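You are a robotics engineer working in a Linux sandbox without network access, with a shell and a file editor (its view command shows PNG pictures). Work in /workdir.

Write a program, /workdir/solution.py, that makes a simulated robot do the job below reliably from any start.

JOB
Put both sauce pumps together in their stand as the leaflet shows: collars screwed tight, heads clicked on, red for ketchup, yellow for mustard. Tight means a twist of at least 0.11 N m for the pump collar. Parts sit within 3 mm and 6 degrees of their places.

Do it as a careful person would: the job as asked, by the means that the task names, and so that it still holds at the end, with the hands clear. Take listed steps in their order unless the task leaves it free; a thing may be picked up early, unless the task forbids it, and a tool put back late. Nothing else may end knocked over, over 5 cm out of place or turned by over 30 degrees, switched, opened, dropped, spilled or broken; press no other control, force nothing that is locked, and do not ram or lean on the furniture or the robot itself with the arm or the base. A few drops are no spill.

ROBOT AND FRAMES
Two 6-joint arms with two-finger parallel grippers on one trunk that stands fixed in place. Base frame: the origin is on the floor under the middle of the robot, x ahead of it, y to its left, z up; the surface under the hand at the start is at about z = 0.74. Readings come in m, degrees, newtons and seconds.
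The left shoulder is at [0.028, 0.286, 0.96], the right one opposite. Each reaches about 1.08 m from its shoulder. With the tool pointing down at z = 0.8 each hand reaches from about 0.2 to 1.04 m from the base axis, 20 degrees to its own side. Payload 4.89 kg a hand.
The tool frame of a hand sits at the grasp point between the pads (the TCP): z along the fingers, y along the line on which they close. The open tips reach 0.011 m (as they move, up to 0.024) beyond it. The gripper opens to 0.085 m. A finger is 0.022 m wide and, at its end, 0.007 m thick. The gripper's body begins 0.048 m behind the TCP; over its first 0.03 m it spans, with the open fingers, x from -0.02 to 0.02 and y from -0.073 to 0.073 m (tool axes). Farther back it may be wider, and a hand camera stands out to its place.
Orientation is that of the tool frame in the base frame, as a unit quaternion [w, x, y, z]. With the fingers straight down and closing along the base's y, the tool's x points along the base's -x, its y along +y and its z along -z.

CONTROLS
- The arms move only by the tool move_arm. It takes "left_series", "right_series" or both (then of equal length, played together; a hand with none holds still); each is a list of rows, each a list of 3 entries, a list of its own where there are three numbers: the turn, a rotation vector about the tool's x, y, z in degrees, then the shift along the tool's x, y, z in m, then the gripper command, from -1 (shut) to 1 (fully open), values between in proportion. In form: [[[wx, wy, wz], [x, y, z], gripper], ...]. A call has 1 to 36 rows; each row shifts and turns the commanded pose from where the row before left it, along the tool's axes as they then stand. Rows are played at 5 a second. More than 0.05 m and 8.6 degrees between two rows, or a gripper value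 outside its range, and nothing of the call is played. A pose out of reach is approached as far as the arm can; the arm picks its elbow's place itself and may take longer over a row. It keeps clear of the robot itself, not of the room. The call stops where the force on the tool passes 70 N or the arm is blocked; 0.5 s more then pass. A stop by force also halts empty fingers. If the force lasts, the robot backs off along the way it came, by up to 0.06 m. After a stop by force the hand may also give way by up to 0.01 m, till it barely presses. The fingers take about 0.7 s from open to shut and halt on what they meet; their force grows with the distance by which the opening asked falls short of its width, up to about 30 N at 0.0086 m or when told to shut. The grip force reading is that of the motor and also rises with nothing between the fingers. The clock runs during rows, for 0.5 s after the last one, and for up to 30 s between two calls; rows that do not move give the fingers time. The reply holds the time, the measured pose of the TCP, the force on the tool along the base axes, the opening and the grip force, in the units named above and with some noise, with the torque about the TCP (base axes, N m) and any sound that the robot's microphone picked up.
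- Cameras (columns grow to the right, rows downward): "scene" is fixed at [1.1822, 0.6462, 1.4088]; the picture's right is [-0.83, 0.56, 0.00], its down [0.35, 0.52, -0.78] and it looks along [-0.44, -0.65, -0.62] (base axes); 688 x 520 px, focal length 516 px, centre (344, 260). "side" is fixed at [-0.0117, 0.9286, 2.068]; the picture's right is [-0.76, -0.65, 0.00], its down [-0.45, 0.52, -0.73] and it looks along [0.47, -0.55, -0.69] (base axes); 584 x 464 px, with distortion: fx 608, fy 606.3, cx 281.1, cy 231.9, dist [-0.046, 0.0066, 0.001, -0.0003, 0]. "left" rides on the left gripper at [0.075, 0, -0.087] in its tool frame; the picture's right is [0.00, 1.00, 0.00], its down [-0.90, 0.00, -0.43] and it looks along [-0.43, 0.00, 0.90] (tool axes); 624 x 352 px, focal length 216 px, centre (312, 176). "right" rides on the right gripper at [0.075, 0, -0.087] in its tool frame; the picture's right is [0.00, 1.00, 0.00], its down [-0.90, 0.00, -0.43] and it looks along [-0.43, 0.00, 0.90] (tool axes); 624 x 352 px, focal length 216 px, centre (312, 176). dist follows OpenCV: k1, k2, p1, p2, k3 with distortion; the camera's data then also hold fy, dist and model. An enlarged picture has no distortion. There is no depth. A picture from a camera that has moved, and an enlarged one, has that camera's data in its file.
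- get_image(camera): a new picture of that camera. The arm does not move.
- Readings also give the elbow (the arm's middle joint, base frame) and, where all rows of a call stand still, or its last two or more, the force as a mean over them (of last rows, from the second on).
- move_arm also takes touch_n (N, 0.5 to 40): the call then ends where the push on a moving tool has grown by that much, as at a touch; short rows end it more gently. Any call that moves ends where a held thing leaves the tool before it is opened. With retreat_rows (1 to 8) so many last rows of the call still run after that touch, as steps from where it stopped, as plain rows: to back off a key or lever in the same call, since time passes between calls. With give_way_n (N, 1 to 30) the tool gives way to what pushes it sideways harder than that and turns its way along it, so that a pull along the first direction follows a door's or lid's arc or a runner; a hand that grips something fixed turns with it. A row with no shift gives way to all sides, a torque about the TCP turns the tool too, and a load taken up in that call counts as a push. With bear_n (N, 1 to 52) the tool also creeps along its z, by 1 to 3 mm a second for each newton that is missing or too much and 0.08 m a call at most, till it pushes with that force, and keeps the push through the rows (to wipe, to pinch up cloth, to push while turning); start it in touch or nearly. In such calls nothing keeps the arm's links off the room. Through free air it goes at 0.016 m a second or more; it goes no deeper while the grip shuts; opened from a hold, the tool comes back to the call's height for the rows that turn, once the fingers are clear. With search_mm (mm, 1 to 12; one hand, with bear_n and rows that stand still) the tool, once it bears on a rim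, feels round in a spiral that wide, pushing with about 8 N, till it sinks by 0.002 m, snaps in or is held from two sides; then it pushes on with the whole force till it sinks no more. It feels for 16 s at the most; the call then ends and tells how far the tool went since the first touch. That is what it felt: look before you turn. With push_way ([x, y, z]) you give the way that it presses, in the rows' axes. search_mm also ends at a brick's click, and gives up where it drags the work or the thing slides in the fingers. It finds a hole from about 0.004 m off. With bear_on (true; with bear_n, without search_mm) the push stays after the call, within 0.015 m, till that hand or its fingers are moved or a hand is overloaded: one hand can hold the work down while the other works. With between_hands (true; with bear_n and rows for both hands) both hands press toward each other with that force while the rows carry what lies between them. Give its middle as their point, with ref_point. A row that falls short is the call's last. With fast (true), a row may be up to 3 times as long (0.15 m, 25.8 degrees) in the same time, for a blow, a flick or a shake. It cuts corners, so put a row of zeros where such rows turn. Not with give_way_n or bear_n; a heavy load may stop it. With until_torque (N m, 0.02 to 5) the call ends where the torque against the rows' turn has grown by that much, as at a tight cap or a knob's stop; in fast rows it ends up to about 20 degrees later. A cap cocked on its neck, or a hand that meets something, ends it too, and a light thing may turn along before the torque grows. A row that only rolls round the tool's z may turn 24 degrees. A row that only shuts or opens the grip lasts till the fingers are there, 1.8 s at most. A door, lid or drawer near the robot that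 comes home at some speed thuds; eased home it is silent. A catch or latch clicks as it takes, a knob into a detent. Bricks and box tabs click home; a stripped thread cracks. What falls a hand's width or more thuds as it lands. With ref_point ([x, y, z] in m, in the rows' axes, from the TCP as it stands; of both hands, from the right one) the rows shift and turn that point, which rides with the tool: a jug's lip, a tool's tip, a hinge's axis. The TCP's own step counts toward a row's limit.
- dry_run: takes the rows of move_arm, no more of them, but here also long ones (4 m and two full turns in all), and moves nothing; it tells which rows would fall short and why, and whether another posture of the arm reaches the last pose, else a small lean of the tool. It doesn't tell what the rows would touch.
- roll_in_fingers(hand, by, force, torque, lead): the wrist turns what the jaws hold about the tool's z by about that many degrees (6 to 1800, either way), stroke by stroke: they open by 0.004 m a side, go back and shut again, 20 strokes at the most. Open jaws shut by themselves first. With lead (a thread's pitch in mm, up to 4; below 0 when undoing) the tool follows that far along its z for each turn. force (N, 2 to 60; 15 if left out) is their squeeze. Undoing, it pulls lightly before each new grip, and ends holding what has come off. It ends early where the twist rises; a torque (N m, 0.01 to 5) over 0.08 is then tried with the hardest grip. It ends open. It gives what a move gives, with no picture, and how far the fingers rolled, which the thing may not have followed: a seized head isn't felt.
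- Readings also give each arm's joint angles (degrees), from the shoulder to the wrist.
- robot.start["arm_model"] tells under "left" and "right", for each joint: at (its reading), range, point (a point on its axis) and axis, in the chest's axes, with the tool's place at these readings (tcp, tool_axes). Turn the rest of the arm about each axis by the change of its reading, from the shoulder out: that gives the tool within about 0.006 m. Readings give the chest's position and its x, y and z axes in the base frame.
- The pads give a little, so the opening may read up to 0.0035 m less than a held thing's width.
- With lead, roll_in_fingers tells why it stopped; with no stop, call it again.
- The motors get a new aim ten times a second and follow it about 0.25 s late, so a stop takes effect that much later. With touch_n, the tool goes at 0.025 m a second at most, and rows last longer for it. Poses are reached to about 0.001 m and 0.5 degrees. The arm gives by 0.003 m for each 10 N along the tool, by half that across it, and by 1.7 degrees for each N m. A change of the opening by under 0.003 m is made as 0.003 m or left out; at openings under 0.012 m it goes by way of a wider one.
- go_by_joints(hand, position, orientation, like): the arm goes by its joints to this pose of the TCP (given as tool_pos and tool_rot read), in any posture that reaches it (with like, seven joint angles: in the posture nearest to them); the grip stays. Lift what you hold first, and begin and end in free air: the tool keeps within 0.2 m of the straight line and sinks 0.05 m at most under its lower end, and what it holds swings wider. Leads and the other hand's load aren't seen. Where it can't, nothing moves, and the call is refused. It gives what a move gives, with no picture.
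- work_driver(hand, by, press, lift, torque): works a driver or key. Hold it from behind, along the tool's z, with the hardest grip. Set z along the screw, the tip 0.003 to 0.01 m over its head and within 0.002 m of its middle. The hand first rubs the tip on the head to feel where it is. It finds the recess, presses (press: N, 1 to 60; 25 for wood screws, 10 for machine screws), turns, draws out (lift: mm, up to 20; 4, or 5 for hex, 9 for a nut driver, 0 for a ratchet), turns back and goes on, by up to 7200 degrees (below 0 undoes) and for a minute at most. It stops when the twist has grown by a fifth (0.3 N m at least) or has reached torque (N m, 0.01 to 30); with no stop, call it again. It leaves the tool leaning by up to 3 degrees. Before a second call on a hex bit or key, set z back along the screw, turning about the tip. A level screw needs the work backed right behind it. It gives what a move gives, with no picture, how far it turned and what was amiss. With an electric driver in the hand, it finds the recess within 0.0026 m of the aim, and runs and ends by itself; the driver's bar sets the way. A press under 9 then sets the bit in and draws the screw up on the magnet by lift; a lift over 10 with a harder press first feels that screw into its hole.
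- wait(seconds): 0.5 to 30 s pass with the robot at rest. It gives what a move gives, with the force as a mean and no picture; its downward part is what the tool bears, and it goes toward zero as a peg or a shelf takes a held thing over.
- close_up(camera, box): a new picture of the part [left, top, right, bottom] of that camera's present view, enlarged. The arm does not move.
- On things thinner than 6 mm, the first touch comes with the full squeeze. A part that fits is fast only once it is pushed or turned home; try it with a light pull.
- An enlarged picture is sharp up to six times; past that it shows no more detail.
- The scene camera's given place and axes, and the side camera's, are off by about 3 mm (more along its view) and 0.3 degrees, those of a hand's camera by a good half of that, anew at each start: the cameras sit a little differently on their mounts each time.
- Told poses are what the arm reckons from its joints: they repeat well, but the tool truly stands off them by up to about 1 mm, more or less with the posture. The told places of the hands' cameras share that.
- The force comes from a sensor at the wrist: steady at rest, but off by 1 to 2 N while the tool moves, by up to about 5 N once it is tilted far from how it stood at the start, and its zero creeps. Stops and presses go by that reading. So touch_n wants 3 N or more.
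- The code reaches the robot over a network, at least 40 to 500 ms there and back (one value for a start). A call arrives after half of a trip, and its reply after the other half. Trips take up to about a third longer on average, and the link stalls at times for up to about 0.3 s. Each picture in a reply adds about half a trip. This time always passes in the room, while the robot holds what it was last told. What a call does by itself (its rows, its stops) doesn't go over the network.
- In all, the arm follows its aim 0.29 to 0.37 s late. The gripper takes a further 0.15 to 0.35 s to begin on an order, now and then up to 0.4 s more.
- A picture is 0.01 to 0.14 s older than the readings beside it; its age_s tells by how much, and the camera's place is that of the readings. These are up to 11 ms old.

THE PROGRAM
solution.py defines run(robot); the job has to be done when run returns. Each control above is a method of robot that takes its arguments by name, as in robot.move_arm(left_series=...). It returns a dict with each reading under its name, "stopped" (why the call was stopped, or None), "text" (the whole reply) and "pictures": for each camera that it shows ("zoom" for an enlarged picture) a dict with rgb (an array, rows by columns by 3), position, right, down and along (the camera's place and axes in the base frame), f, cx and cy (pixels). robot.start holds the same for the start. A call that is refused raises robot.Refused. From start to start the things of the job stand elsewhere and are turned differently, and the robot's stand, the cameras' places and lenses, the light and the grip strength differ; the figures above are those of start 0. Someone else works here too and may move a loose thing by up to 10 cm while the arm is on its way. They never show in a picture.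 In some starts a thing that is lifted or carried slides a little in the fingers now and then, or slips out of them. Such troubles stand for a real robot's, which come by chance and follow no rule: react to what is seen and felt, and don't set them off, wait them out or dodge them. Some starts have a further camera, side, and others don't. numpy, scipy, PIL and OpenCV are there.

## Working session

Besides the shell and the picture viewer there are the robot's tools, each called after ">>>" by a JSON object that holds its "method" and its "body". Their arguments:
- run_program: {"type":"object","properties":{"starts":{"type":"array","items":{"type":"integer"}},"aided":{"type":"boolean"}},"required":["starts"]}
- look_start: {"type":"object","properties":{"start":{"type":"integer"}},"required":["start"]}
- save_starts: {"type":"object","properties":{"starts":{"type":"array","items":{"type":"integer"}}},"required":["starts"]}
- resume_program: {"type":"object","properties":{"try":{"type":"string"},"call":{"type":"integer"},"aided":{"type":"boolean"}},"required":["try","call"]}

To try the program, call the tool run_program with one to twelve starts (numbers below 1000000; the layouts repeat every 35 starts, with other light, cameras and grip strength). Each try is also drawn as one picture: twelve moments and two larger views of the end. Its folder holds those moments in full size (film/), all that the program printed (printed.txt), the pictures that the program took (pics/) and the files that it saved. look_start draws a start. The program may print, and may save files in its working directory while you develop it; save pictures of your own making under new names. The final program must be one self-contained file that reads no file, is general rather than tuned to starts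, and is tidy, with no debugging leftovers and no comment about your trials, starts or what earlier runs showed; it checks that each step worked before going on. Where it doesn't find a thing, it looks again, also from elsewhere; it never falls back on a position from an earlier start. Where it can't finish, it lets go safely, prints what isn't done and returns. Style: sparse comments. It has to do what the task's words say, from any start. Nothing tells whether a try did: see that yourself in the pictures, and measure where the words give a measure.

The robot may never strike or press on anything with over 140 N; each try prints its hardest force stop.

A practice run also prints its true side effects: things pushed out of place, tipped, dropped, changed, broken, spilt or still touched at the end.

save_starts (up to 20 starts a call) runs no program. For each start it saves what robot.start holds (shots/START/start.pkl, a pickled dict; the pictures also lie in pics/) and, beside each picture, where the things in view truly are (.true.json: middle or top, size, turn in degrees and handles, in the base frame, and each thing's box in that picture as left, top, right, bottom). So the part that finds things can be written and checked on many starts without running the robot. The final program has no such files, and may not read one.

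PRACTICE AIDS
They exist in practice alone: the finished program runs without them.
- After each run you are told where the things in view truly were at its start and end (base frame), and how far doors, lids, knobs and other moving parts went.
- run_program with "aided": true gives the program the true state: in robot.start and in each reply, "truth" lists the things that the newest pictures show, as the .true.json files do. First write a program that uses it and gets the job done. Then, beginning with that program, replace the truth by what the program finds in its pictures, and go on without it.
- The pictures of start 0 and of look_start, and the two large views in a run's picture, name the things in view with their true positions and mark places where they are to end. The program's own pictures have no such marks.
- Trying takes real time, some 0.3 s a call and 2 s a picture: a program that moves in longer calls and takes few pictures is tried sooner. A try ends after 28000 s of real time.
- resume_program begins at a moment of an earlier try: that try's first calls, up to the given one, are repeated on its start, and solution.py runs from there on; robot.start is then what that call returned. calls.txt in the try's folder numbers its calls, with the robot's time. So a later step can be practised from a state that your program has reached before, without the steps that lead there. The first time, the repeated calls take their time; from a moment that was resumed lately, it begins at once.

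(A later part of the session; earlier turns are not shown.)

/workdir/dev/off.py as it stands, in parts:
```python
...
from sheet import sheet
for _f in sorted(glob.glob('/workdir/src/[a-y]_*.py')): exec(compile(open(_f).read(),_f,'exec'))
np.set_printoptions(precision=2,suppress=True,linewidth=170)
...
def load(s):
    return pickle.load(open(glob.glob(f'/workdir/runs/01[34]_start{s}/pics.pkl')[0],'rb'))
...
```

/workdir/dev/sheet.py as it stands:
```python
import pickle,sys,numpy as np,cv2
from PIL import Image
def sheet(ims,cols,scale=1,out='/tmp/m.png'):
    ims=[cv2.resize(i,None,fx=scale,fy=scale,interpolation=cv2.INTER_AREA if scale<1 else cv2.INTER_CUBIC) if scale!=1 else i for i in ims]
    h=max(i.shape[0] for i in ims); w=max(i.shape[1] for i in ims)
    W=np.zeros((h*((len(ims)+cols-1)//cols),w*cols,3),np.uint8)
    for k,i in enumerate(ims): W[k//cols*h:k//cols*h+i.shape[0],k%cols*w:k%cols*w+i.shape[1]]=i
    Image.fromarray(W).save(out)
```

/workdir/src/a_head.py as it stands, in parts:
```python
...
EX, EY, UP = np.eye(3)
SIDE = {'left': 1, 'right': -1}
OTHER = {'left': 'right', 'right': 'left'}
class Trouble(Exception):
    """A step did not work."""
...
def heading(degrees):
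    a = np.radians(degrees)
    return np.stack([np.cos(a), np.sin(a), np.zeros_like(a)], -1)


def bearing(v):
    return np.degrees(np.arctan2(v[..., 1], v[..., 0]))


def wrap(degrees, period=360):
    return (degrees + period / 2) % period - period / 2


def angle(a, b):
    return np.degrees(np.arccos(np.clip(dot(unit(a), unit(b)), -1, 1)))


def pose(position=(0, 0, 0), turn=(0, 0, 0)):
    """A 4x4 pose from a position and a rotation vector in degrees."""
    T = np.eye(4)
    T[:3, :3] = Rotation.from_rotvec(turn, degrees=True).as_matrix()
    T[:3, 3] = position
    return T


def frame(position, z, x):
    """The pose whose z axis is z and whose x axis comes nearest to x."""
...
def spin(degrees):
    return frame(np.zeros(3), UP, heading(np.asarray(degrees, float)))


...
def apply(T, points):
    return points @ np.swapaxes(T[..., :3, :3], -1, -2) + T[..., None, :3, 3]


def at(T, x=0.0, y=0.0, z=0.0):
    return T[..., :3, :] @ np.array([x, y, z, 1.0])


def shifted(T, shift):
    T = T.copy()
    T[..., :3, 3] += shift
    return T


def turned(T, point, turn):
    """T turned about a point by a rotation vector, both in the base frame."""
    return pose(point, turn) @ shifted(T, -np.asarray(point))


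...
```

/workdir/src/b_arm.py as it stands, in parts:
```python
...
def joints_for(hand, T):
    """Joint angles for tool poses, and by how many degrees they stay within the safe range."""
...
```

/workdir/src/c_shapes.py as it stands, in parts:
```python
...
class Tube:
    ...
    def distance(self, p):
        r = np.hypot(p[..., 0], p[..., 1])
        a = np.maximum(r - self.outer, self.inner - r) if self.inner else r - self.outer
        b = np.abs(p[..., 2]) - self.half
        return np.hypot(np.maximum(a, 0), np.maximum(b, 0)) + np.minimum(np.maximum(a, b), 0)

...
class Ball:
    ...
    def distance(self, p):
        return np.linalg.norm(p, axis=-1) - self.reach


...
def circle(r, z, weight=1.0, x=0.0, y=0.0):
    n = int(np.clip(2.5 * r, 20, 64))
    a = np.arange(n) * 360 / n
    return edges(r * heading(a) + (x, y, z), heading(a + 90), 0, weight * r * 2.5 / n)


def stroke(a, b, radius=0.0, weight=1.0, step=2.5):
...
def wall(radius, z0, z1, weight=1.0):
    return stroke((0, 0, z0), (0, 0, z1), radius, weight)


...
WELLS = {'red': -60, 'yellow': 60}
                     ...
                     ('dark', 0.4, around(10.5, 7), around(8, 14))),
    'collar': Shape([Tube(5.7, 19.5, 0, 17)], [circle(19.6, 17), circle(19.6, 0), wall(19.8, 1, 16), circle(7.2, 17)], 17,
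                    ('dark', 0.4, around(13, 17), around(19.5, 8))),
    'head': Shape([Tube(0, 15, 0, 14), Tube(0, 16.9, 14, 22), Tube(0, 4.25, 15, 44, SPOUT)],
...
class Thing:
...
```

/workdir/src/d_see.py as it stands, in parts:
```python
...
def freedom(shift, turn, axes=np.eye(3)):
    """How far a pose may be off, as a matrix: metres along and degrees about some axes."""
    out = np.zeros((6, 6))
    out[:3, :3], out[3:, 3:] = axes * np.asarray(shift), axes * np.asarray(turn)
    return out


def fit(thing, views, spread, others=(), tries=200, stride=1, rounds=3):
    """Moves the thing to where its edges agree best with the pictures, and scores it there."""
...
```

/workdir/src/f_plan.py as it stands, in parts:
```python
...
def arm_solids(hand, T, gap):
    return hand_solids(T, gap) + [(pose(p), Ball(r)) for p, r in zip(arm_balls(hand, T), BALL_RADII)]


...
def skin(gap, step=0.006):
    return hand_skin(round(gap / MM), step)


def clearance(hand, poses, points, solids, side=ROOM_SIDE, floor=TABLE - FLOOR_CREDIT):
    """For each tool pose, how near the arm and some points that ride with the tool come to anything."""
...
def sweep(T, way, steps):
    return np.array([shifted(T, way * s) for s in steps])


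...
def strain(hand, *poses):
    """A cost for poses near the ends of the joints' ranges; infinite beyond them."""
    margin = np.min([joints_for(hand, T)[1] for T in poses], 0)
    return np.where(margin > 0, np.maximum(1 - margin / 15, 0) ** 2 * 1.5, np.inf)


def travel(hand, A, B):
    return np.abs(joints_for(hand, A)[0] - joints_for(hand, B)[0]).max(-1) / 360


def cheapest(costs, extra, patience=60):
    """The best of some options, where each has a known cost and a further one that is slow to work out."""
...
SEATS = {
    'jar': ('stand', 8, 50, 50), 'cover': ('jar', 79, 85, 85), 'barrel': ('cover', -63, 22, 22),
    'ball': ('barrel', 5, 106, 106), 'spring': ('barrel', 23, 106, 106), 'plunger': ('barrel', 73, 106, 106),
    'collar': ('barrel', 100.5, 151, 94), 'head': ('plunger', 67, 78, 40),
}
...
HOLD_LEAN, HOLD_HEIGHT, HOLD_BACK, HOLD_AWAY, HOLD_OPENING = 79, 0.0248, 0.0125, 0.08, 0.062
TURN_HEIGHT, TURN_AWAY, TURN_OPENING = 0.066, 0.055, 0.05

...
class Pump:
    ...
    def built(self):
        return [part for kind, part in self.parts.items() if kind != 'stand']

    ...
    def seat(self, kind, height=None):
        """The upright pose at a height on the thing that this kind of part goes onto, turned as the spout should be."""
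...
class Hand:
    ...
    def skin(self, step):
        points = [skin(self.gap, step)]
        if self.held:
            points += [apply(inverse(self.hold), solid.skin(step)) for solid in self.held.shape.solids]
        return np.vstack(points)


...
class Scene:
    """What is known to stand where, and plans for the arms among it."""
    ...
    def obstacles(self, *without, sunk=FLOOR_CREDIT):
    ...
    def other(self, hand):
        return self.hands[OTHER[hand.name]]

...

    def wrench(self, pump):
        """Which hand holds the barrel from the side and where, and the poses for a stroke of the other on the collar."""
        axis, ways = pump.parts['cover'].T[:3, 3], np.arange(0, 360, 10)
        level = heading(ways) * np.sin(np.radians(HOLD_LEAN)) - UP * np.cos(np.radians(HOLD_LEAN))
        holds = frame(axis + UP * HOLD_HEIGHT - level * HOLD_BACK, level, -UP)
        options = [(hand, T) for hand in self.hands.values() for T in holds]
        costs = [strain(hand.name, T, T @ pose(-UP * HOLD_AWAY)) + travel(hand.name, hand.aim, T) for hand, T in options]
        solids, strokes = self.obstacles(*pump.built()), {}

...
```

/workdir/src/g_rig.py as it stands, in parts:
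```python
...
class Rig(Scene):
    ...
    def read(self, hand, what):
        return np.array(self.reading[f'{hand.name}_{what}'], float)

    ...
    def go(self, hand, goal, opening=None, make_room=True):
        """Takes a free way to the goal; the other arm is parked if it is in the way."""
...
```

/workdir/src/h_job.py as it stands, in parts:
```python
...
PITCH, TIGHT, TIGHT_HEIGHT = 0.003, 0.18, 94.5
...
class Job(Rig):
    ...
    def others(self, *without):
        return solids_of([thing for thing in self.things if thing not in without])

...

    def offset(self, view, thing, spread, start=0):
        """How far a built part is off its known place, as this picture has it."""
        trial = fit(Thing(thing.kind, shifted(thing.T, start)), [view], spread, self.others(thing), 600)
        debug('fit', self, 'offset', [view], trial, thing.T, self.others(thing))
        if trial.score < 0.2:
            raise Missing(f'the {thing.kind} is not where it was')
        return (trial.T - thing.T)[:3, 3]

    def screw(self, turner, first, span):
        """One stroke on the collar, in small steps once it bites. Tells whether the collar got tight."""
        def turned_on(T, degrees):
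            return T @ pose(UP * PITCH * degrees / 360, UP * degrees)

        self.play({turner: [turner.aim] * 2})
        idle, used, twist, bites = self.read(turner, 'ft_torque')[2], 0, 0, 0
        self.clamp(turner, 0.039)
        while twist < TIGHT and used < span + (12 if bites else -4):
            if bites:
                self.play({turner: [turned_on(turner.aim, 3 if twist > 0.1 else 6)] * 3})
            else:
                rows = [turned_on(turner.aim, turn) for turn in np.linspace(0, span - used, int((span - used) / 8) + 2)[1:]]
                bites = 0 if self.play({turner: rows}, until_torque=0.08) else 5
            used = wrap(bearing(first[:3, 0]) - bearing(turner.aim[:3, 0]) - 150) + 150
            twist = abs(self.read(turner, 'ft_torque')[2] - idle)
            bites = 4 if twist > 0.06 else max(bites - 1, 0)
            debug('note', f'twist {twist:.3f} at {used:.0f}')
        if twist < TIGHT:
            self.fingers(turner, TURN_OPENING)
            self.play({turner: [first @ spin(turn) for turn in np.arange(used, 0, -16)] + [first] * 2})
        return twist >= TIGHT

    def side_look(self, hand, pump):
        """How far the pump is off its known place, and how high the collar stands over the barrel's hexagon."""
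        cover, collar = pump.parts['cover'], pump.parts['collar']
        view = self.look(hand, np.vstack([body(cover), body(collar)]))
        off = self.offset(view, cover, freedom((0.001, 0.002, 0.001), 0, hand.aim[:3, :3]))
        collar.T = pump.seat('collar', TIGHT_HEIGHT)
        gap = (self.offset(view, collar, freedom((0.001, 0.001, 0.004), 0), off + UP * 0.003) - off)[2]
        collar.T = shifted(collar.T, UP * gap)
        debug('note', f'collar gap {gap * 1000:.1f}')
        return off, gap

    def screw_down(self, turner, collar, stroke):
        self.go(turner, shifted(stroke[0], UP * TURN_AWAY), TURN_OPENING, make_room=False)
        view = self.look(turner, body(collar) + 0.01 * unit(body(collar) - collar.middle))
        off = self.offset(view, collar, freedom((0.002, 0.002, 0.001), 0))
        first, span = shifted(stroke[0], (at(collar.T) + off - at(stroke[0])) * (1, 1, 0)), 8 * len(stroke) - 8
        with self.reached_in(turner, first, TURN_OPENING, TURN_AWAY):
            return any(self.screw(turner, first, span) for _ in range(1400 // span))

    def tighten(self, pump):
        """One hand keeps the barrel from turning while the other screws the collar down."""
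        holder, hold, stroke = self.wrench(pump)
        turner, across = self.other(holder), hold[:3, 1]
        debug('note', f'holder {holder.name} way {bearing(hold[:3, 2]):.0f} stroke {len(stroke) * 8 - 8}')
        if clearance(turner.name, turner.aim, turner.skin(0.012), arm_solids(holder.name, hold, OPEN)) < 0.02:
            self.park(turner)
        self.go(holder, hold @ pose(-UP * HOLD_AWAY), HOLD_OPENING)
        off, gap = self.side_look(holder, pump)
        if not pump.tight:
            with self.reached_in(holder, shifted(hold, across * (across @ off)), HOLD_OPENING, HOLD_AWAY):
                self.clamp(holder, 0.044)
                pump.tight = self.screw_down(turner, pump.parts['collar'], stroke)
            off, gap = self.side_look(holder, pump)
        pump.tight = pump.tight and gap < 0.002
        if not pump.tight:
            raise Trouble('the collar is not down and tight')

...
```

```bash
cd /workdir; export OMP_NUM_THREADS=1 OPENBLAS_NUM_THREADS=1; sed -i 's/for z,w in .*:/for z,w in ((11,1),(11.5,1),(11.75,1)):/' /tmp/a.py; python3 /tmp/a.py; cat > /tmp/b.py <<'EOF'
exec(open('/workdir/dev/off.py').read())
F=[Thing(k,T,c) for k,T,c in pickle.load(open(f'/tmp/found30.pkl','rb'))]
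hands={h:Hand(h,frame((0.6,0.35*SIDE[h],1.05),-UP,-EX)) for h in SIDE}
sc=Scene(hands); sc.things=F; stand=[t for t in F if t.kind=='stand'][0]
pumps=[Pump(c) for c in WELLS]
for p in pumps: p.parts['stand']=stand
for kind in list(SEATS)[:-1]:
    for p,t in zip(pumps,[t for t in F if t.kind==kind]): t.T=p.seat(kind); p.parts[kind]=t
for pump in pumps:
    axis, ways = pump.parts['cover'].T[:3, 3], np.arange(0, 360, 10); print(axis)
    level = heading(ways) * np.sin(np.radians(HOLD_LEAN)) - UP * np.cos(np.radians(HOLD_LEAN))
    holds = frame(axis + UP * HOLD_HEIGHT - level * HOLD_BACK, level, -UP)
    solids=sc.obstacles(*pump.built())
    for h in SIDE:
        for w,hold in zip(ways,holds):
            q,m=joints_for(h,np.array([hold,hold@pose(-UP*HOLD_AWAY)]))
            if m.min()>-25:
                room=clearance(h, sweep(hold, -hold[:3, 2], (0, 0.04, HOLD_AWAY)), skin(HOLD_OPENING), solids)
                print(h,w,q[0].round(),m.round(),room*1000)
EOF
python3 /tmp/b.py
```

```text
11 0.28@0.4/0.39@6.7 0.49@0.5/0.32@6.5 0.50@0.8/0.30@6.7 0.26@0.0/0.38@6.2 0.29@0.5/0.40@6.7 0.38@1.0/0.44@6.5 0.31@0.7/0.38@6.3 0.26@1.0/0.38@6.5 0.33@0.9/0.40@6.4 0.33@0.7/0.40@6.3 0.45@0.2/0.29@6.3 0.47@-0.5/0.29@5.4 0.35@0.8/0.43@6.5
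11.5 0.28@0.4/0.38@6.6 0.52@0.4/0.32@6.1 0.53@0.6/0.31@6.3 0.26@0.1/0.40@6.0 0.29@0.5/0.41@6.5 0.38@1.0/0.51@6.5 0.31@0.7/0.41@6.2 0.26@1.0/0.47@6.5 0.33@0.9/0.42@6.3 0.34@0.7/0.46@6.3 0.54@0.3/0.27@5.9 0.59@-0.4/0.28@5.0 0.35@0.8/0.46@6.3
11.75 0.28@0.4/0.40@6.7 0.51@0.4/0.31@5.9 0.53@0.7/0.31@6.1 0.26@0.1/0.40@5.9 0.29@0.5/0.40@6.4 0.38@1.0/0.51@6.4 0.31@0.7/0.41@6.2 0.26@1.0/0.47@6.4 0.32@0.9/0.41@6.3 0.33@0.7/0.47@6.2 0.56@0.2/0.28@5.7 0.61@-0.6/0.28@4.8 0.35@0.8/0.45@6.2
[ 0.87 -0.    0.83]
left 0 [ 26.  71.  67. 216. 116.   5.] [29. 33.] [ -3.47 -33.62 -63.76]
left 10 [ 29.  74.  60. 210. 128.   9.] [18. 16.] [-15.05 -31.21 -60.89]
left 20 [ 32.  78.  51. 201. 140.  14.] [ 3. -0.] [-31.5  -23.54 -51.08]
left 30 [ 33.  82.  40. 189. 151.  21.] [-12. -17.] [-57.47 -47.83 -35.7 ]
left 40 [ 34.  86.  30. 170. 161.  34.] [-22. -23.] [-80.45 -57.86 -46.75]
left 50 [ 35.  84.  27. 136. 168.  65.] [-16.  -8.] [-69.52 -51.99 -40.57]
left 60 [ 35.  91.   0.  67. 168. 114.] [-14. -14.] [-104.34  -99.62  -86.44]
left 70 [ 34.  89.   0.  37. 162. 144.] [-14. -14.] [-93.26 -89.92 -81.17]
left 80 [ 34.  88.   0.  24. 154. 156.] [-14. -14.] [-88.22 -89.74 -82.64]
left 90 [ 33.  88.   0.  18. 146. 163.] [-14. -14.] [-83.7  -88.55 -86.11]
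left 100 [ 31.  88.   0.  15. 138. 168.] [-14. -14.] [-78.84 -82.75 -86.69]
left 110 [ 29.  88.   0.  12. 130. 171.] [-14. -14.] [-73.62 -76.55 -79.49]
left 120 [ 28.  88.   0.  11. 122. 173.] [-14. -14.] [-75.04 -70.16 -72.14]
left 130 [ 26.  88.   0.  10. 114. 175.] [-14. -14.] [-80.36 -76.19 -72.25]
left 140 [ 24.  88.   0.  10. 106. 177.] [-14. -14.] [-85.73 -82.33 -79.14]
left 150 [ 22.  88.   0.   9.  98. 178.] [-14. -14.] [-91.01 -88.32 -85.79]
left 160 [ 19.  88.   0.   9.  91. 180.] [-14. -14.] [-83.58 -82.58 -81.67]
left 170 [  17.   88.    0.    9.   83. -179.] [-14. -14.] [-75.06 -73.07 -71.22]
left 180 [  15.   88.    0.    9.   75. -177.] [-14. -14.] [-71.39 -70.61 -69.87]
left 190 [  13.   88.    0.   10.   68. -175.] [-14. -14.] [-75.16 -74.75 -74.33]
left 200 [  11.   88.    0.   11.   60. -173.] [-14. -14.] [-78.55 -78.43 -78.27]
left 210 [   9.   88.    0.   12.   52. -171.] [-14. -14.] [-81.54 -81.63 -76.39]
left 220 [   7.   88.    0.   14.   44. -168.] [-14. -14.] [-80.98 -71.76 -62.87]
left 230 [   6.   88.    0.   17.   36. -164.] [-14. -14.] [-71.93 -60.97 -50.32]
left 240 [   4.   88.    0.   22.   28. -158.] [-14. -14.] [-64.29 -51.61 -39.16]
left 250 [   3.   88.    0.   33.   20. -147.] [-14. -14.] [-58.49 -44.16 -30.6 ]
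left 260 [   3.   72.   38.   78.   13. -123.] [1. 4.] [-32.08  -3.87  -4.85]
left 270 [  3.  70.  57. 140.  11. -76.] [-1. -1.] [-28.77  -4.21  -4.85]
left 280 [  3.  74.  57. 180.  17. -39.] [5. 1.] [-13.5   -3.78  -6.62]
left 290 [  4.  73.  61. 199.  26. -23.] [14.  9.] [-10.93  -5.77  -6.59]
left 300 [  6.  71.  66. 209.  37. -15.] [25. 20.] [-3.68 -6.38 -2.81]
left 310 [  8.  70.  71. 216.  49. -10.] [30. 33.] [ 0.46  2.13 17.03]
left 320 [ 11.  69.  74. 220.  62.  -6.] [31. 33.] [ 3.69 11.07 -1.13]
left 330 [ 15.  68.  76. 222.  75.  -3.] [32. 30.] [  3.3   -1.26 -27.16]
left 340 [ 19.  68.  75. 222.  89.  -0.] [32. 30.] [  3.5  -18.52 -46.74]
left 350 [ 23.  69.  72. 220. 102.   2.] [31. 33.] [  0.24 -29.42 -59.07]
right 0 [ 26.  71.  68. 217. 115.   5.] [29. 33.] [ -3.38 -33.52 -63.65]
right 10 [ 22.  69.  72. 221. 102.   2.] [31. 33.] [  0.78 -28.8  -58.37]
right 20 [ 19.  68.  75. 223.  89.  -0.] [32. 30.] [  2.53 -17.4  -45.48]
right 30 [ 15.  68.  76. 223.  75.  -3.] [32. 30.] [  2.32   0.33 -25.37]
right 40 [ 11.  68.  75. 221.  62.  -6.] [32. 33.] [ 2.73 10.44 15.16]
right 50 [  8.  70.  72. 216.  49. -10.] [30. 32.] [ 3.6  11.48 19.43]
right 60 [  6.  71.  67. 210.  37. -15.] [25. 20.] [-2.14 13.82 22.41]
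right 70 [  4.  73.  61. 199.  26. -23.] [14.  9.] [-8.74  8.36 28.17]
right 80 [  3.  73.  58. 180.  17. -40.] [5. 1.] [ 2.33 21.32 30.  ]
right 90 [  2.  69.  57. 139.  11. -77.] [-1. -1.] [22.59 23.69 30.  ]
right 100 [   3.   72.   38.   77.   13. -124.] [1. 5.] [26.36 27.15 30.  ]
right 110 [   3.   88.    0.   32.   20. -148.] [-14. -14.] [28.06 30.   30.  ]
right 120 [   4.   88.    0.   22.   28. -158.] [-14. -14.] [22.86 30.   30.  ]
right 130 [   5.   88.    0.   17.   36. -164.] [-14. -14.] [14.07 26.1  30.  ]
right 140 [   7.   88.    0.   14.   44. -168.] [-14. -14.] [ 2.22 14.74 24.13]
right 150 [   9.   88.    0.   12.   52. -171.] [-14. -14.] [-11.18  -0.79   9.06]
right 160 [  11.   88.    0.   11.   60. -174.] [-14. -14.] [-25.73 -17.44  -9.61]
right 170 [  13.   88.    0.   10.   68. -175.] [-14. -14.] [-41.07 -34.88 -29.01]
right 180 [  15.   88.    0.    9.   75. -177.] [-14. -14.] [-56.73 -52.75 -48.85]
right 190 [  17.   88.    0.    9.   83. -179.] [-14. -14.] [-70.92 -69.41 -67.98]
right 200 [ 19.  88.   0.   9.  91. 180.] [-14. -14.] [-81.21 -80.24 -79.35]
right 210 [ 21.  88.   0.   9.  98. 178.] [-14. -14.] [-90.22 -89.57 -87.02]
right 220 [ 23.  88.   0.  10. 106. 177.] [-14. -14.] [-86.93 -83.5  -80.28]
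right 230 [ 26.  88.   0.  10. 114. 175.] [-14. -14.] [-81.5  -77.29 -73.31]
right 240 [ 27.  88.   0.  11. 122. 173.] [-14. -14.] [-76.12 -71.06 -66.26]
right 250 [ 29.  88.   0.  12. 130. 171.] [-14. -14.] [-70.96 -64.99 -59.28]
right 260 [ 31.  88.   0.  15. 138. 168.] [-14. -14.] [-66.23 -59.27 -57.25]
right 270 [ 32.  88.   0.  18. 146. 163.] [-14. -14.] [-62.27 -58.43 -68.71]
right 280 [ 33.  88.   0.  24. 154. 156.] [-14. -14.] [-59.83 -66.79 -78.25]
right 290 [ 34.  89.   0.  37. 162. 143.] [-14. -14.] [-61.23 -73.03 -82.54]
right 300 [ 35.  91.   0.  68. 168. 114.] [-14. -14.] [-65.81 -76.84 -88.02]
right 310 [ 35.  84.  28. 137. 168.  64.] [-17.  -9.] [-61.   -48.92 -37.74]
right 320 [ 34.  85.  31. 171. 161.  34.] [-22. -23.] [-58.32 -54.71 -45.75]
right 330 [ 33.  82.  41. 190. 151.  21.] [-12. -16.] [-46.02 -44.61 -36.97]
right 340 [ 31.  78.  52. 202. 140.  13.] [4. 0.] [-25.22 -23.6  -52.06]
right 350 [ 29.  74.  61. 210. 128.   9.] [19. 16.] [ -1.86 -31.61 -61.35]
[0.88 0.12 0.83]
left 0 [ 16.  67.  79. 224. 106.   3.] [33. 30.] [  3.53 -21.76 -51.93]
left 10 [ 20.  69.  74. 220. 119.   6.] [31. 30.] [  4.44 -18.84 -48.54]
left 20 [ 23.  71.  67. 213. 132.  10.] [16. 13.] [  4.76  -9.63 -37.97]
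left 30 [ 25.  74.  59. 205. 143.  15.] [ 1. -3.] [ -5.35  -0.23 -21.32]
left 40 [ 27.  78.  50. 192. 154.  24.] [-14. -20.] [-23.63 -15.68  -8.1 ]
left 50 [ 28.  79.  44. 171. 163.  41.] [-24. -23.] [-33.94 -18.46  -6.75]
left 60 [ 28.  76.  42. 129. 169.  79.] [-15.  -3.] [-11.38  -3.79  -6.56]
left 70 [ 28.  90.   0.  55. 167. 126.] [-14. -14.] [-88.76 -79.33 -83.82]
left 80 [ 27.  88.   0.  32. 160. 148.] [-14. -14.] [-79.18 -72.88 -78.  ]
left 90 [ 26.  88.   0.  22. 152. 159.] [-14. -14.] [-79.14 -70.64 -72.93]
left 100 [ 25.  88.   0.  17. 144. 165.] [-14. -14.] [-81.83 -74.53 -67.5 ]
left 110 [ 23.  88.   0.  14. 135. 169.] [-14. -14.] [-85.65 -79.36 -73.31]
left 120 [ 22.  88.   0.  12. 128. 171.] [-14. -14.] [-90.04 -84.65 -79.52]
left 130 [ 20.  88.   0.  11. 120. 174.] [-14. -14.] [-84.84 -87.8  -85.83]
left 140 [ 18.  88.   0.  10. 112. 176.] [-14. -14.] [-76.85 -78.63 -80.36]
left 150 [ 16.  88.   0.   9. 104. 177.] [-14. -14.] [-70.2  -69.56 -70.23]
left 160 [ 13.  88.   0.   9.  97. 179.] [-14. -14.] [-74.34 -72.22 -70.24]
left 170 [  11.   88.    0.    9.   89. -180.] [-14. -14.] [-78.27 -76.62 -75.08]
left 180 [   9.   88.    0.    9.   81. -178.] [-14. -14.] [-81.92 -80.67 -79.5 ]
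left 190 [   7.   88.    0.    9.   74. -177.] [-14. -14.] [-77.74 -74.38 -71.23]
left 200 [   5.   88.    0.   10.   66. -175.] [-14. -14.] [-65.01 -59.97 -55.21]
left 210 [   2.   88.    0.   11.   58. -173.] [-14. -14.] [-52.58 -45.79 -39.34]
left 220 [   0.   88.    0.   12.   50. -171.] [-14. -14.] [-40.72 -32.54 -26.19]
left 230 [  -1.   88.    0.   14.   42. -168.] [-14. -14.] [-31.11 -22.93 -15.01]
left 240 [  -3.   88.    0.   18.   34. -164.] [-14. -14.] [-23.7  -13.94  -4.45]
left 250 [  -4.   88.    0.   23.   26. -157.] [-14. -14.] [-17.42  -6.12   4.95]
left 260 [  -5.   76.   27.   49.   19. -145.] [  7. -14.] [ 4.56 10.58 12.67]
left 270 [  -6.   64.   56.   93.   12. -118.] [0. 4.] [20.7  24.31 28.94]
left 280 [ -6.  66.  67. 154.  12. -69.] [-0. -1.] [21.07 19.46 18.36]
left 290 [ -5.  70.  68. 190.  18. -36.] [6. 2.] [ 6.35 19.59 18.26]
left 300 [ -4.  69.  71. 207.  28. -21.] [16. 11.] [ 8.58 18.73 20.57]
left 310 [ -2.  68.  76. 216.  39. -14.] [27. 22.] [ 5.3  13.53 22.  ]
left 320 [  1.  66.  80. 222.  52.  -9.] [34. 32.] [ 3.67 11.52 20.7 ]
left 330 [  4.  66.  83. 226.  65.  -5.] [34. 27.] [ 2.92  9.39 -9.74]
left 340 [  8.  65.  83. 227.  78.  -2.] [35. 25.] [  2.92  -7.57 -35.87]
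left 350 [ 12.  66.  82. 227.  92.   0.] [34. 26.] [  3.07 -17.99 -47.69]
right 0 [ 33.  82.  41. 200. 123.   7.] [18. 20.] [-49.71 -38.12 -51.21]
right 10 [ 31.  79.  50. 206. 110.   4.] [21. 31.] [-22.67 -16.08 -45.61]
right 20 [ 27.  76.  55. 210.  97.   1.] [24. 33.] [  2.99  -4.34 -32.35]
right 30 [ 24.  75.  57. 212.  84.  -1.] [25. 34.] [  1.12  10.52 -11.75]
right 40 [ 20.  75.  57. 211.  71.  -4.] [25. 34.] [-5.62 -3.7   8.49]
right 50 [ 17.  76.  54. 208.  58.  -7.] [24. 33.] [-15.78  -6.66  -5.97]
right 60 [ 15.  79.  49. 202.  46. -11.] [21. 29.] [-26.5   -3.79  -6.56]
right 70 [ 13.  82.  41. 193.  34. -17.] [18. 18.] [-28.21  -7.3   -6.79]
right 80 [ 11.  85.  32. 179.  24. -26.] [12.  7.] [-32.08  -3.87  -4.85]
right 90 [ 10.  87.  26. 156.  15. -46.] [3. 0.] [-28.77  -4.21  -4.85]
right 100 [ 10.  84.  21. 106.  11. -89.] [-1. -0.] [-15.59  -3.78  -6.62]
right 110 [  10.   90.    0.   49.   15. -131.] [-14. -14.] [-28.17  -6.88  -6.59]
right 120 [  11.   88.    0.   29.   22. -151.] [-14. -14.] [-29.01 -12.12  -2.81]
right 130 [  12.   88.    0.   21.   30. -160.] [-14. -14.] [-36.   -21.06  -6.53]
right 140 [  13.   88.    0.   16.   38. -166.] [-14. -14.] [-45.42 -32.47 -19.94]
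right 150 [  15.   88.    0.   13.   46. -169.] [-14. -14.] [-56.46 -45.69 -35.15]
right 160 [  17.   88.    0.   12.   54. -172.] [-14. -14.] [-67.61 -60.07 -51.68]
right 170 [  18.   88.    0.   11.   62. -174.] [-14. -14.] [-77.91 -73.3  -68.18]
right 180 [  20.   88.    0.   10.   70. -176.] [-14. -14.] [-85.84 -82.14 -78.7 ]
right 190 [  22.   88.    0.    9.   78. -178.] [-14. -14.] [-90.69 -89.68 -88.72]
right 200 [  24.   88.    0.    9.   86. -179.] [-14. -14.] [-85.57 -83.99 -82.5 ]
right 210 [ 26.  88.   0.   9.  94. 179.] [-14. -14.] [-80.18 -77.96 -75.86]
right 220 [ 28.  88.   0.   9. 101. 178.] [-14. -14.] [-74.61 -71.67 -68.91]
right 230 [ 30.  88.   0.  10. 109. 176.] [-14. -14.] [-68.96 -65.25 -61.75]
right 240 [ 32.  88.   0.  11. 117. 174.] [-14. -14.] [-63.34 -58.81 -56.85]
right 250 [ 34.  88.   0.  12. 125. 172.] [-14. -14.] [-57.9  -64.31 -70.43]
right 260 [ 36.  88.   0.  13. 133. 169.] [-14. -14.] [-67.61 -75.44 -82.73]
right 270 [ 37.  88.   0.  16. 142. 166.] [-14. -14.] [-76.19 -84.6  -78.89]
right 280 [ 38.  88.   0.  21. 150. 160.] [-14. -14.] [-83.27 -81.4  -80.09]
right 290 [ 39.  89.   0.  29. 158. 151.] [-14. -14.] [-87.8  -79.75 -79.47]
right 300 [ 40.  90.   0.  48. 165. 132.] [-14. -14.] [-92.21 -86.22 -80.24]
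right 310 [ 40.  94.   0.  94. 169.  90.] [-14. -14.] [ -98.74 -101.52  -95.53]
right 320 [ 40.  98.   0. 141. 165.  47.] [-15. -14.] [-103.79  -97.92  -99.1 ]
right 330 [ 39. 100.   0. 161. 156.  27.] [-14. -15.] [ -99.52 -100.56  -99.32]
right 340 [ 38. 101.   0. 171. 146.  17.] [-14. -14.] [-95.62 -96.35 -84.06]
right 350 [ 36.  88.  27. 190. 135.  11.] [5. 4.] [-69.81 -62.79 -49.29]
```

View /workdir/shots/30/pics/000_scene.png

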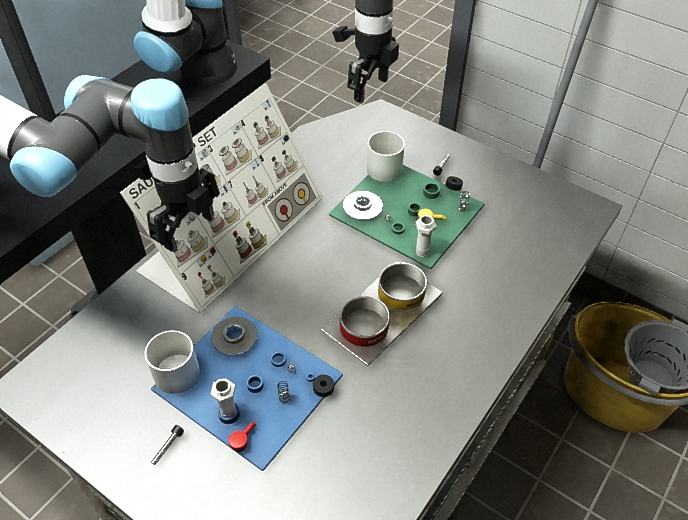

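```bash
cd /workdir; export OMP_NUM_THREADS=1 OPENBLAS_NUM_THREADS=1; sed -i '/^for pump in pumps:$/,$d' /tmp/b.py; cp /tmp/b.py /tmp/b0.py; cat >> /tmp/b.py <<'EOF'
for pump,opts in zip(pumps,((('right',50),('right',100),('left',320)),(('left',270),('left',300),('left',310)))):
    axis=pump.parts['cover'].T[:3,3]; solids=sc.obstacles(*pump.built())
    for h,w in opts:
        level = heading(w) * np.sin(np.radians(HOLD_LEAN)) - UP * np.cos(np.radians(HOLD_LEAN))
        hold = frame(axis + UP * HOLD_HEIGHT - level * HOLD_BACK, level, -UP)
        name=OTHER[h]
        middle = frame(axis + UP * TURN_HEIGHT, -UP, -EX)
        rolls = middle @ spin(SIDE[name] * joints_for(name, middle)[0][5] + np.arange(-160, 161, 40))
        arm, above = arm_solids(h, hold, 0.044), shifted(rolls, UP * TURN_AWAY)
        print(h,w,joints_for(name,middle)[0].round(),joints_for(name,rolls)[1].round(),joints_for(name,above)[1].round())
        for P in (rolls,above): print('   ',(clearance(name,P,skin(TURN_OPENING,0.012),solids)*1000).round(),(clearance(name,P,skin(TURN_OPENING,0.012),arm[12:])*1000).round(),(clearance(name,P,skin(TURN_OPENING,0.012),arm[8:12])*1000).round())
try: print(sc.wrench(pumps[0])[0].name, sc.wrench(pumps[1])[0].name)
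except Trouble as e: print(e)
EOF
python3 /tmp/b.py
```

```text
right 50 [19. 78.  0. 78. 90. 19.] [-14. -14. -14. -14. -14. -14. -14. -14. -14.] [-14. -14. -14. -14. -14. -14. -14. -14. -14.]
    [-23. -23. -23. -23. -23. -23. -23. -23. -23.] [30. 30. 30. 30. 30. 30. 30. 30. 30.] [ 4.  8. 25. 17.  4.  4. 16. 26.  9.]
    [4. 4. 4. 4. 4. 4. 4. 4. 4.] [30. 30. 30. 30. 30. 30. 30. 30. 30.] [30. 30. 30. 30. 30. 30. 30. 30. 30.]
right 100 [19. 78.  0. 78. 90. 19.] [-14. -14. -14. -14. -14. -14. -14. -14. -14.] [-14. -14. -14. -14. -14. -14. -14. -14. -14.]
    [-23. -23. -23. -23. -23. -23. -23. -23. -23.] [30. 30. 30. 30. 30. 30. 30. 30. 30.] [12. 30. 13.  4.  6. 20. 21.  6.  4.]
    [4. 4. 4. 4. 4. 4. 4. 4. 4.] [30. 30. 30. 30. 30. 30. 30. 30. 30.] [30. 30. 30. 30. 30. 30. 30. 30. 30.]
left 320 [19. 75.  6. 81. 90. 19.] [-8. -8. -8. -8. -8. -8. -8. -8. -8.] [-14. -14. -14. -14. -14. -14. -14. -14. -14.]
    [-3. -3. -3. -3. -3. -3. -3. -3. -3.] [30. 30. 30. 30. 30. 30. 30. 30. 30.] [13. 30. 12.  4.  6. 21. 20.  6.  4.]
    [4. 4. 4. 4. 4. 4. 4. 4. 4.] [30. 30. 30. 30. 30. 30. 30. 30. 30.] [30. 30. 30. 30. 30. 30. 30. 30. 30.]
left 270 [25. 79.  0. 79. 90. 25.] [-14. -14. -14. -14. -14. -14. -14. -14. -14.] [-14. -14. -14. -14. -14. -14. -14. -14. -14.]
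    [-18. -18. -18. -18. -18. -18. -18. -18. -18.] [30. 30. 30. 30. 30. 30. 30. 30. 30.] [ 4.  7. 23. 19.  5.  4. 14. 29. 11.]
    [6. 6. 6. 6. 6. 6. 6. 6. 6.] [30. 30. 30. 30. 30. 30. 30. 30. 30.] [30. 30. 30. 30. 30. 30. 30. 30. 30.]
left 300 [25. 79.  0. 79. 90. 25.] [-14. -14. -14. -14. -14. -14. -14. -14. -14.] [-14. -14. -14. -14. -14. -14. -14. -14. -14.]
    [-18. -18. -18. -18. -18. -18. -18. -18. -18.] [30. 30. 30. 30. 30. 30. 30. 30. 30.] [ 5. 18. 23.  7.  4. 10. 28. 15.  4.]
    [6. 6. 6. 6. 6. 6. 6. 6. 6.] [30. 30. 30. 30. 30. 30. 30. 30. 30.] [30. 30. 30. 30. 30. 30. 30. 30. 30.]
left 310 [25. 79.  0. 79. 90. 25.] [-14. -14. -14. -14. -14. -14. -14. -14. -14.] [-14. -14. -14. -14. -14. -14. -14. -14. -14.]
    [-18. -18. -18. -18. -18. -18. -18. -18. -18.] [30. 30. 30. 30. 30. 30. 30. 30. 30.] [ 7. 23. 19.  5.  4. 14. 29. 11.  4.]
    [6. 6. 6. 6. 6. 6. 6. 6. 6.] [30. 30. 30. 30. 30. 30. 30. 30. 30.] [30. 30. 30. 30. 30. 30. 30. 30. 30.]
no room for two hands at the pump
```

```bash
cd /workdir; export OMP_NUM_THREADS=1 OPENBLAS_NUM_THREADS=1; cat > dev/ed.py <<'EOF'
def sub(f,a,b):
    f='/workdir/src/'+f+'.py'; s=open(f).read(); assert s.count(a)==1,(f,a,s.count(a)); open(f,'w').write(s.replace(a,b))
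def between(f,a,b,new):
    f='/workdir/src/'+f+'.py'; s=open(f).read(); i=s.index(a); j=s.index(b,i) if b else len(s); open(f,'w').write(s[:i]+new+s[j:])
EOF
python3 - <<'EOF'
exec(open('/workdir/dev/ed.py').read())
sub('c_shapes',"[circle(19.6, 17), circle(19.6, 0), wall(19.8, 1, 16), circle(7.2, 17)], 17,\n","[circle(19.6, 17), circle(19.7, 11.8), circle(19.6, 0), wall(19.8, 1, 16), circle(7.2, 17)], 17,\n")
between('f_plan',"    def wrench(self, pump):",None,'''    def stroke(self, hand, point, lean, holder, solids):
        """The longest run of free poses in which a hand, leaning by so much, turns about the upright through a point."""
        middle = frame(point, -UP, -EX)
        turns = SIDE[hand.name] * joints_for(hand.name, middle)[0][5] + np.arange(-160, 161, STROKE_STEP)
        poses, free = middle @ spin(turns) @ pose(turn=EY * lean), True
        for T in (poses, poses @ pose(-UP * TURN_AWAY)):
            free &= np.isfinite(strain(hand.name, T))
            free &= clearance(hand.name, T, skin(TURN_OPENING, 0.012), solids + holder[12:]) > 0.012
            free &= clearance(hand.name, T, skin(TURN_OPENING, 0.012), holder[8:12]) > 0.002
        return poses[max(np.split(np.arange(len(free)), np.flatnonzero(~free)), key=len)[1:32]]

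    def wrench(self, pump):
        """Which hand holds the barrel from the side and where, and the poses for a stroke of the other on the collar."""
        axis, ways = pump.parts['cover'].T[:3, 3], np.arange(0, 360, 10)
        level = heading(ways) * np.sin(np.radians(HOLD_LEAN)) - UP * np.cos(np.radians(HOLD_LEAN))
        holds = frame(axis + UP * HOLD_HEIGHT - level * HOLD_BACK, level, -UP)
        options = [(hand, T, lean) for hand in self.hands.values() for T in holds for lean in (0, 10, -10, 20, -20)]
        costs = [strain(hand.name, T, T @ pose(-UP * HOLD_AWAY)) + travel(hand.name, hand.aim, T) + abs(lean) / 10 for hand, T, lean in options]
        solids, strokes = self.obstacles(*pump.built()), {}

        def crowding(k):
            holder, hold, lean = options[k]
            room = clearance(holder.name, sweep(hold, -hold[:3, 2], (0, 0.04, HOLD_AWAY)), skin(HOLD_OPENING), solids).min()
            if room < 0.003:
                return np.inf
            strokes[k] = self.stroke(self.other(holder), axis + UP * TURN_HEIGHT, lean, arm_solids(holder.name, hold, 0.044), solids)
            return np.inf if len(strokes[k]) < 9 else 2 * max(1 - room / 0.02, 0) + 20 / len(strokes[k]) - 0.64

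        k = cheapest(np.array(costs), crowding)[1]
        if k is None:
            raise Trouble('no room for two hands at the pump')
        return *options[k][:2], strokes[k]
''')
sub('f_plan',"TURN_HEIGHT, TURN_AWAY, TURN_OPENING = 0.066, 0.055, 0.05","TURN_HEIGHT, TURN_AWAY, TURN_OPENING, STROKE_STEP = 0.066, 0.055, 0.05, 8")
h='h_job'
sub(h,'''        def turned_on(T, degrees):
            return T @ pose(UP * PITCH * degrees / 360, UP * degrees)
''','''        def turned_on(T, degrees, pitch=PITCH):
            return shifted(turned(T, at(T), -UP * degrees), -UP * pitch * degrees / 360)
''')
sub(h,"used = wrap(bearing(first[:3, 0]) - bearing(turner.aim[:3, 0]) - 150) + 150","used = wrap(bearing(first[:3, 1]) - bearing(turner.aim[:3, 1]) - 150) + 150")
sub(h,"[first @ spin(turn) for turn in np.arange(used, 0, -16)] + [first] * 2","[turned_on(first, turn, 0) for turn in np.arange(used, 0, -16 if first[2, 2] < -0.999 else -8)] + [first] * 2")
sub(h,"self.go(turner, shifted(stroke[0], UP * TURN_AWAY), TURN_OPENING","self.go(turner, stroke[0] @ pose(-UP * TURN_AWAY), TURN_OPENING")
sub(h,"(1, 1, 0)), 8 * len(stroke) - 8","(1, 1, 0)), STROKE_STEP * (len(stroke) - 1)")
sub(h,"stroke {len(stroke) * 8 - 8}","stroke {len(stroke) * 8 - 8} lean {angle(stroke[0][:3, 2], -UP):.0f}")
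sub(h,'''    def offset(self, view, thing, spread, start=0):
        """How far a built part is off its known place, as this picture has it."""
        trial = fit(Thing(thing.kind, shifted(thing.T, start)), [view], spread, self.others(thing), 600)
''','''    def offset(self, view, thing, spread, starts=(0,)):
        """How far a built part is off its known place, as this picture has it."""
        trials = [fit(Thing(thing.kind, shifted(thing.T, start)), [view], spread, self.others(thing), 600) for start in starts]
        trial = max(trials, key=lambda trial: trial.score)
''')
sub(h,"freedom((0.001, 0.001, 0.004), 0), off + UP * 0.003) - off)[2]","freedom(0.001, 0), off + np.outer((0, 0.003, 0.006), UP)) - off)[2]")
EOF
python3 - <<'EOF'
exec(open('/tmp/b0.py').read())
for p in pumps:
    t0=time.time(); h,hold,st=sc.wrench(p); print(h.name,bearing(hold[:3,2]),len(st)*8-8,angle(st[0][:3,2],-UP),time.time()-t0)
import json
out=[]
for s in range(35):
    for f in glob.glob(f'/workdir/shots/{s}/pics/000_s*.true.json'):
        J=json.load(open(f)); J=J if isinstance(J,list) else J.get('things',J)
        st=[t for t in J if 'stand' in t['name']]
        if st: out.append(f"{s}:{st[0]['centre'][0]:.2f},{st[0]['centre'][1]:.2f},{st[0]['yaw']:.0f}"); break
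print(' '.join(out))
EOF
```

```text
right 50.0 128 9.999999999999975 0.5054285526275635Traceback (most recent call last):
  File "<stdin>", line 3, in <module>
  File "/workdir/src/f_plan.py", line 430, in wrench
    raise Trouble('no room for two hands at the pump')
Trouble: no room for two hands at the pump
```

```bash
cd /workdir; export OMP_NUM_THREADS=1 OPENBLAS_NUM_THREADS=1; python3 - <<'EOF'
exec(open('/tmp/b0.py').read())
pump=pumps[1]; axis=pump.parts['cover'].T[:3,3]; solids=sc.obstacles(*pump.built())
for name in SIDE:
  for lean in (10,20,30):
    middle = frame(axis + UP * TURN_HEIGHT, -UP, -EX)
    turns = SIDE[name] * joints_for(name, middle)[0][5] + np.arange(-160, 161, 20)
    P=middle @ spin(turns) @ pose(turn=EY*lean)
    print(name,lean,joints_for(name,P)[1].round(),joints_for(name,P@pose(-UP*TURN_AWAY))[1].round(),(clearance(name,P,skin(TURN_OPENING,0.012),solids)*1000).round(),sep='\n   ')
import json
out=[]
for s in range(35):
    for f in glob.glob(f'/workdir/shots/{s}/pics/000_s*.true.json'):
        J=json.load(open(f)); J=J if isinstance(J,list) else J.get('things',J)
        st=[t for t in J if 'stand' in t['name']]
        if st: out.append(f"{s}:{st[0]['centre'][0]:.2f},{st[0]['centre'][1]:.2f},{st[0]['yaw']:.0f}"); break
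print(' '.join(out))
EOF
```

```text
left
   10
   [ 11.  31.  31.  25.  18.   9.  -4. -14. -14. -14. -14.  -0.  11.  20.  26.  31.  11.]
   [ 11.  32.  28.  20.  10. -14. -14. -14. -14. -14. -14. -14.  -5.  12.  22.  29.  11.]
   [ 30.  30.  30.  30.  30.  30.  10. -16. -15. -15. -17.  26.  30.  30.  30.  30.  30.]
left
   20
   [ 11.  32.  40.  30.  17. -14. -14. -14. -14. -14. -14. -14.  -1.  20.  32.  32.  11.]
   [ 11.  33.  39.  27.   7. -14. -14. -14. -14. -14. -14. -14. -14.  12.  30.  33.  11.]
   [ 30.  30.  30.  30.  30. -25. -22. -19. -17. -18. -21. -23.  17.  30.  30.  30.  30.]
left
   30
   [ 10.  32.  47.  34.  14. -14. -14. -14. -14. -14. -14. -14. -14.  20.  36.  32.  10.]
   [ 11.  33.  48.  32.   3. -14. -14. -14. -14. -14. -14. -14. -14.  12.  35.  33.  11.]
   [ 30.  30.  30.  30.  30. -32. -28. -25. -21. -24. -27. -29. -33.  30.  30.  30.  30.]
right
   10
   [-14. -14. -14. -14. -14. -14. -14. -14. -14. -14. -14. -14. -14. -14. -14. -14. -14.]
   [-14. -14. -14. -14. -14. -14. -14. -14. -14. -14. -14. -14. -14. -14. -14. -14. -14.]
   [-22. -19. -16. -14. -13. -13. -13. -14. -16. -18. -21. -23. -25. -26. -27. -27. -26.]
right
   20
   [ -3. -14. -14. -14. -14. -14. -14. -14. -14. -14. -14. -14. -14. -14. -14.  -7.   6.]
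   [  4. -14. -14. -14. -14. -14. -14. -14. -14. -14. -14. -14. -14. -14. -14.   0.  11.]
   [  8. -23. -21. -22. -19. -13. -11. -14. -18. -22. -26. -29. -33. -36. -39. -17.  30.]
right
   30
   [ 10.   4. -14. -14. -14. -14. -14. -14. -14. -14. -14. -14. -14. -14.  -2.  19.  10.]
   [ 11.  10. -14. -14. -14. -14. -14. -14. -14. -14. -14. -14. -14. -14.   4.  25.  11.]
   [ 30.  11. -40. -39. -34. -26. -16. -17. -22. -27. -32. -36. -40. -45.  -9.  30.  30.]
0:0.76,-0.04,-107 1:0.65,-0.06,-94 2:0.74,0.01,-98 3:0.81,0.01,-88 4:0.77,-0.01,-91 5:0.70,0.01,-93 6:0.72,0.01,-92 7:0.78,0.05,-90 8:0.70,0.04,-96 9:0.66,0.00,-64 10:0.73,0.02,-85 11:0.74,-0.01,-90 12:0.83,0.10,-90 13:0.66,-0.06,97 14:0.76,0.10,-91 15:0.78,0.09,-89 16:0.67,0.01,-78 17:0.78,-0.10,-90 18:0.69,-0.00,-104 19:0.75,0.02,-84 20:0.68,-0.01,-91 21:0.76,0.05,-90 22:0.67,0.00,97 23:0.77,0.06,-87 24:0.71,0.12,-92 25:0.77,-0.02,-89 26:0.77,-0.10,-115 27:0.71,0.10,-11 28:0.73,0.09,-93 29:0.67,-0.02,-178 30:0.87,0.06,84 31:0.77,0.01,-94 32:0.76,0.00,-96 33:0.81,0.12,-91 34:0.73,-0.12,-90
```

```bash
cd /workdir; export OMP_NUM_THREADS=1 OPENBLAS_NUM_THREADS=1; python3 - <<'EOF'
exec(open('/workdir/dev/ed.py').read())
sub('f_plan',"TURN_HEIGHT, TURN_AWAY, TURN_OPENING, STROKE_STEP = 0.066, 0.055, 0.05, 8","""# The turning hand swings about a point between its pads that lies on the pump's axis.
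TURN_HEIGHT, TURN_PIVOT, TURN_AWAY, TURN_OPENING, STROKE_STEP = 0.0475, 0.0185, 0.055, 0.05, 8""")
sub('f_plan',"poses, free = middle @ spin(turns) @ pose(turn=EY * lean), True","poses, free = middle @ spin(turns) @ pose(-UP * abs(lean) * 0.00003, EY * lean) @ pose(-UP * TURN_PIVOT), True")
sub('f_plan',"for lean in (0, 10, -10, 20, -20)]","for lean in range(-36, 37, 12)]")
sub('f_plan',"len(strokes[k]) < 9","len(strokes[k]) < 7")
h='h_job'
sub(h,"return shifted(turned(T, at(T), -UP * degrees), -UP * pitch * degrees / 360)","""return shifted(turned(T, at(T, z=TURN_PIVOT), -UP * degrees), -UP * pitch * degrees / 360)

        def torque():
            return (self.read(turner, 'ft_torque') - np.cross(TURN_PIVOT * turner.aim[:3, 2], self.read(turner, 'force')))[2]""")
sub(h,"idle, used, twist, bites = self.read(turner, 'ft_torque')[2], 0, 0, 0","idle, used, twist, bites = torque(), 0, 0, 0")
sub(h,"twist = abs(self.read(turner, 'ft_torque')[2] - idle)","twist = abs(torque() - idle)")
sub(h,"np.arange(used, 0, -16 if first[2, 2] < -0.999 else -8)","np.arange(used, 0, -STROKE_STEP)")
sub(h,"(at(collar.T) + off - at(stroke[0])) * (1, 1, 0))","(at(collar.T) + off - at(stroke[0], z=TURN_PIVOT)) * (1, 1, 0))")
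EOF
python3 - <<'EOF'
exec(open('/tmp/b0.py').read())
for p in pumps:
    t0=time.time(); h,hold,st=sc.wrench(p); print(h.name,bearing(hold[:3,2]),len(st)*8-8,angle(st[0][:3,2],-UP),time.time()-t0)
    arm=arm_solids(h.name,hold,0.044)
    for lean in (0,12,24,36):
        P=frame(p.parts['cover'].T[:3,3]+UP*TURN_HEIGHT,-UP,-EX)@spin(np.arange(0,360,10))@pose(-UP*abs(lean)*0.00003,EY*lean)@pose(-UP*TURN_PIVOT)
        print(lean,[ (distance(apply(P,skin(g,0.002)),arm[:8]).min()*1000).round(1) for g in (0.039,0.05)], (apply(P[0],skin(0.039,0.002))[:,2].min()-p.parts['cover'].T[2,3])*1000)
EOF
```

```text
right 50.0 144 11.999999999999988 0.5968039035797119
0 [np.float64(3.8), np.float64(1.4)] 43.465083205618484
12 [np.float64(2.7), np.float64(0.6)] 42.04205060105537
24 [np.float64(1.6), np.float64(0.7)] 40.8732903028447
36 [np.float64(1.1), np.float64(0.7)] 40.02561647182412
left -59.99999999999999 80 24.000000000000004 1.1477890014648438
0 [np.float64(3.8), np.float64(1.4)] 43.465083205618484
12 [np.float64(2.7), np.float64(0.6)] 42.04205060105537
24 [np.float64(1.6), np.float64(0.7)] 40.8732903028447
36 [np.float64(1.1), np.float64(0.7)] 40.02561647182412
```

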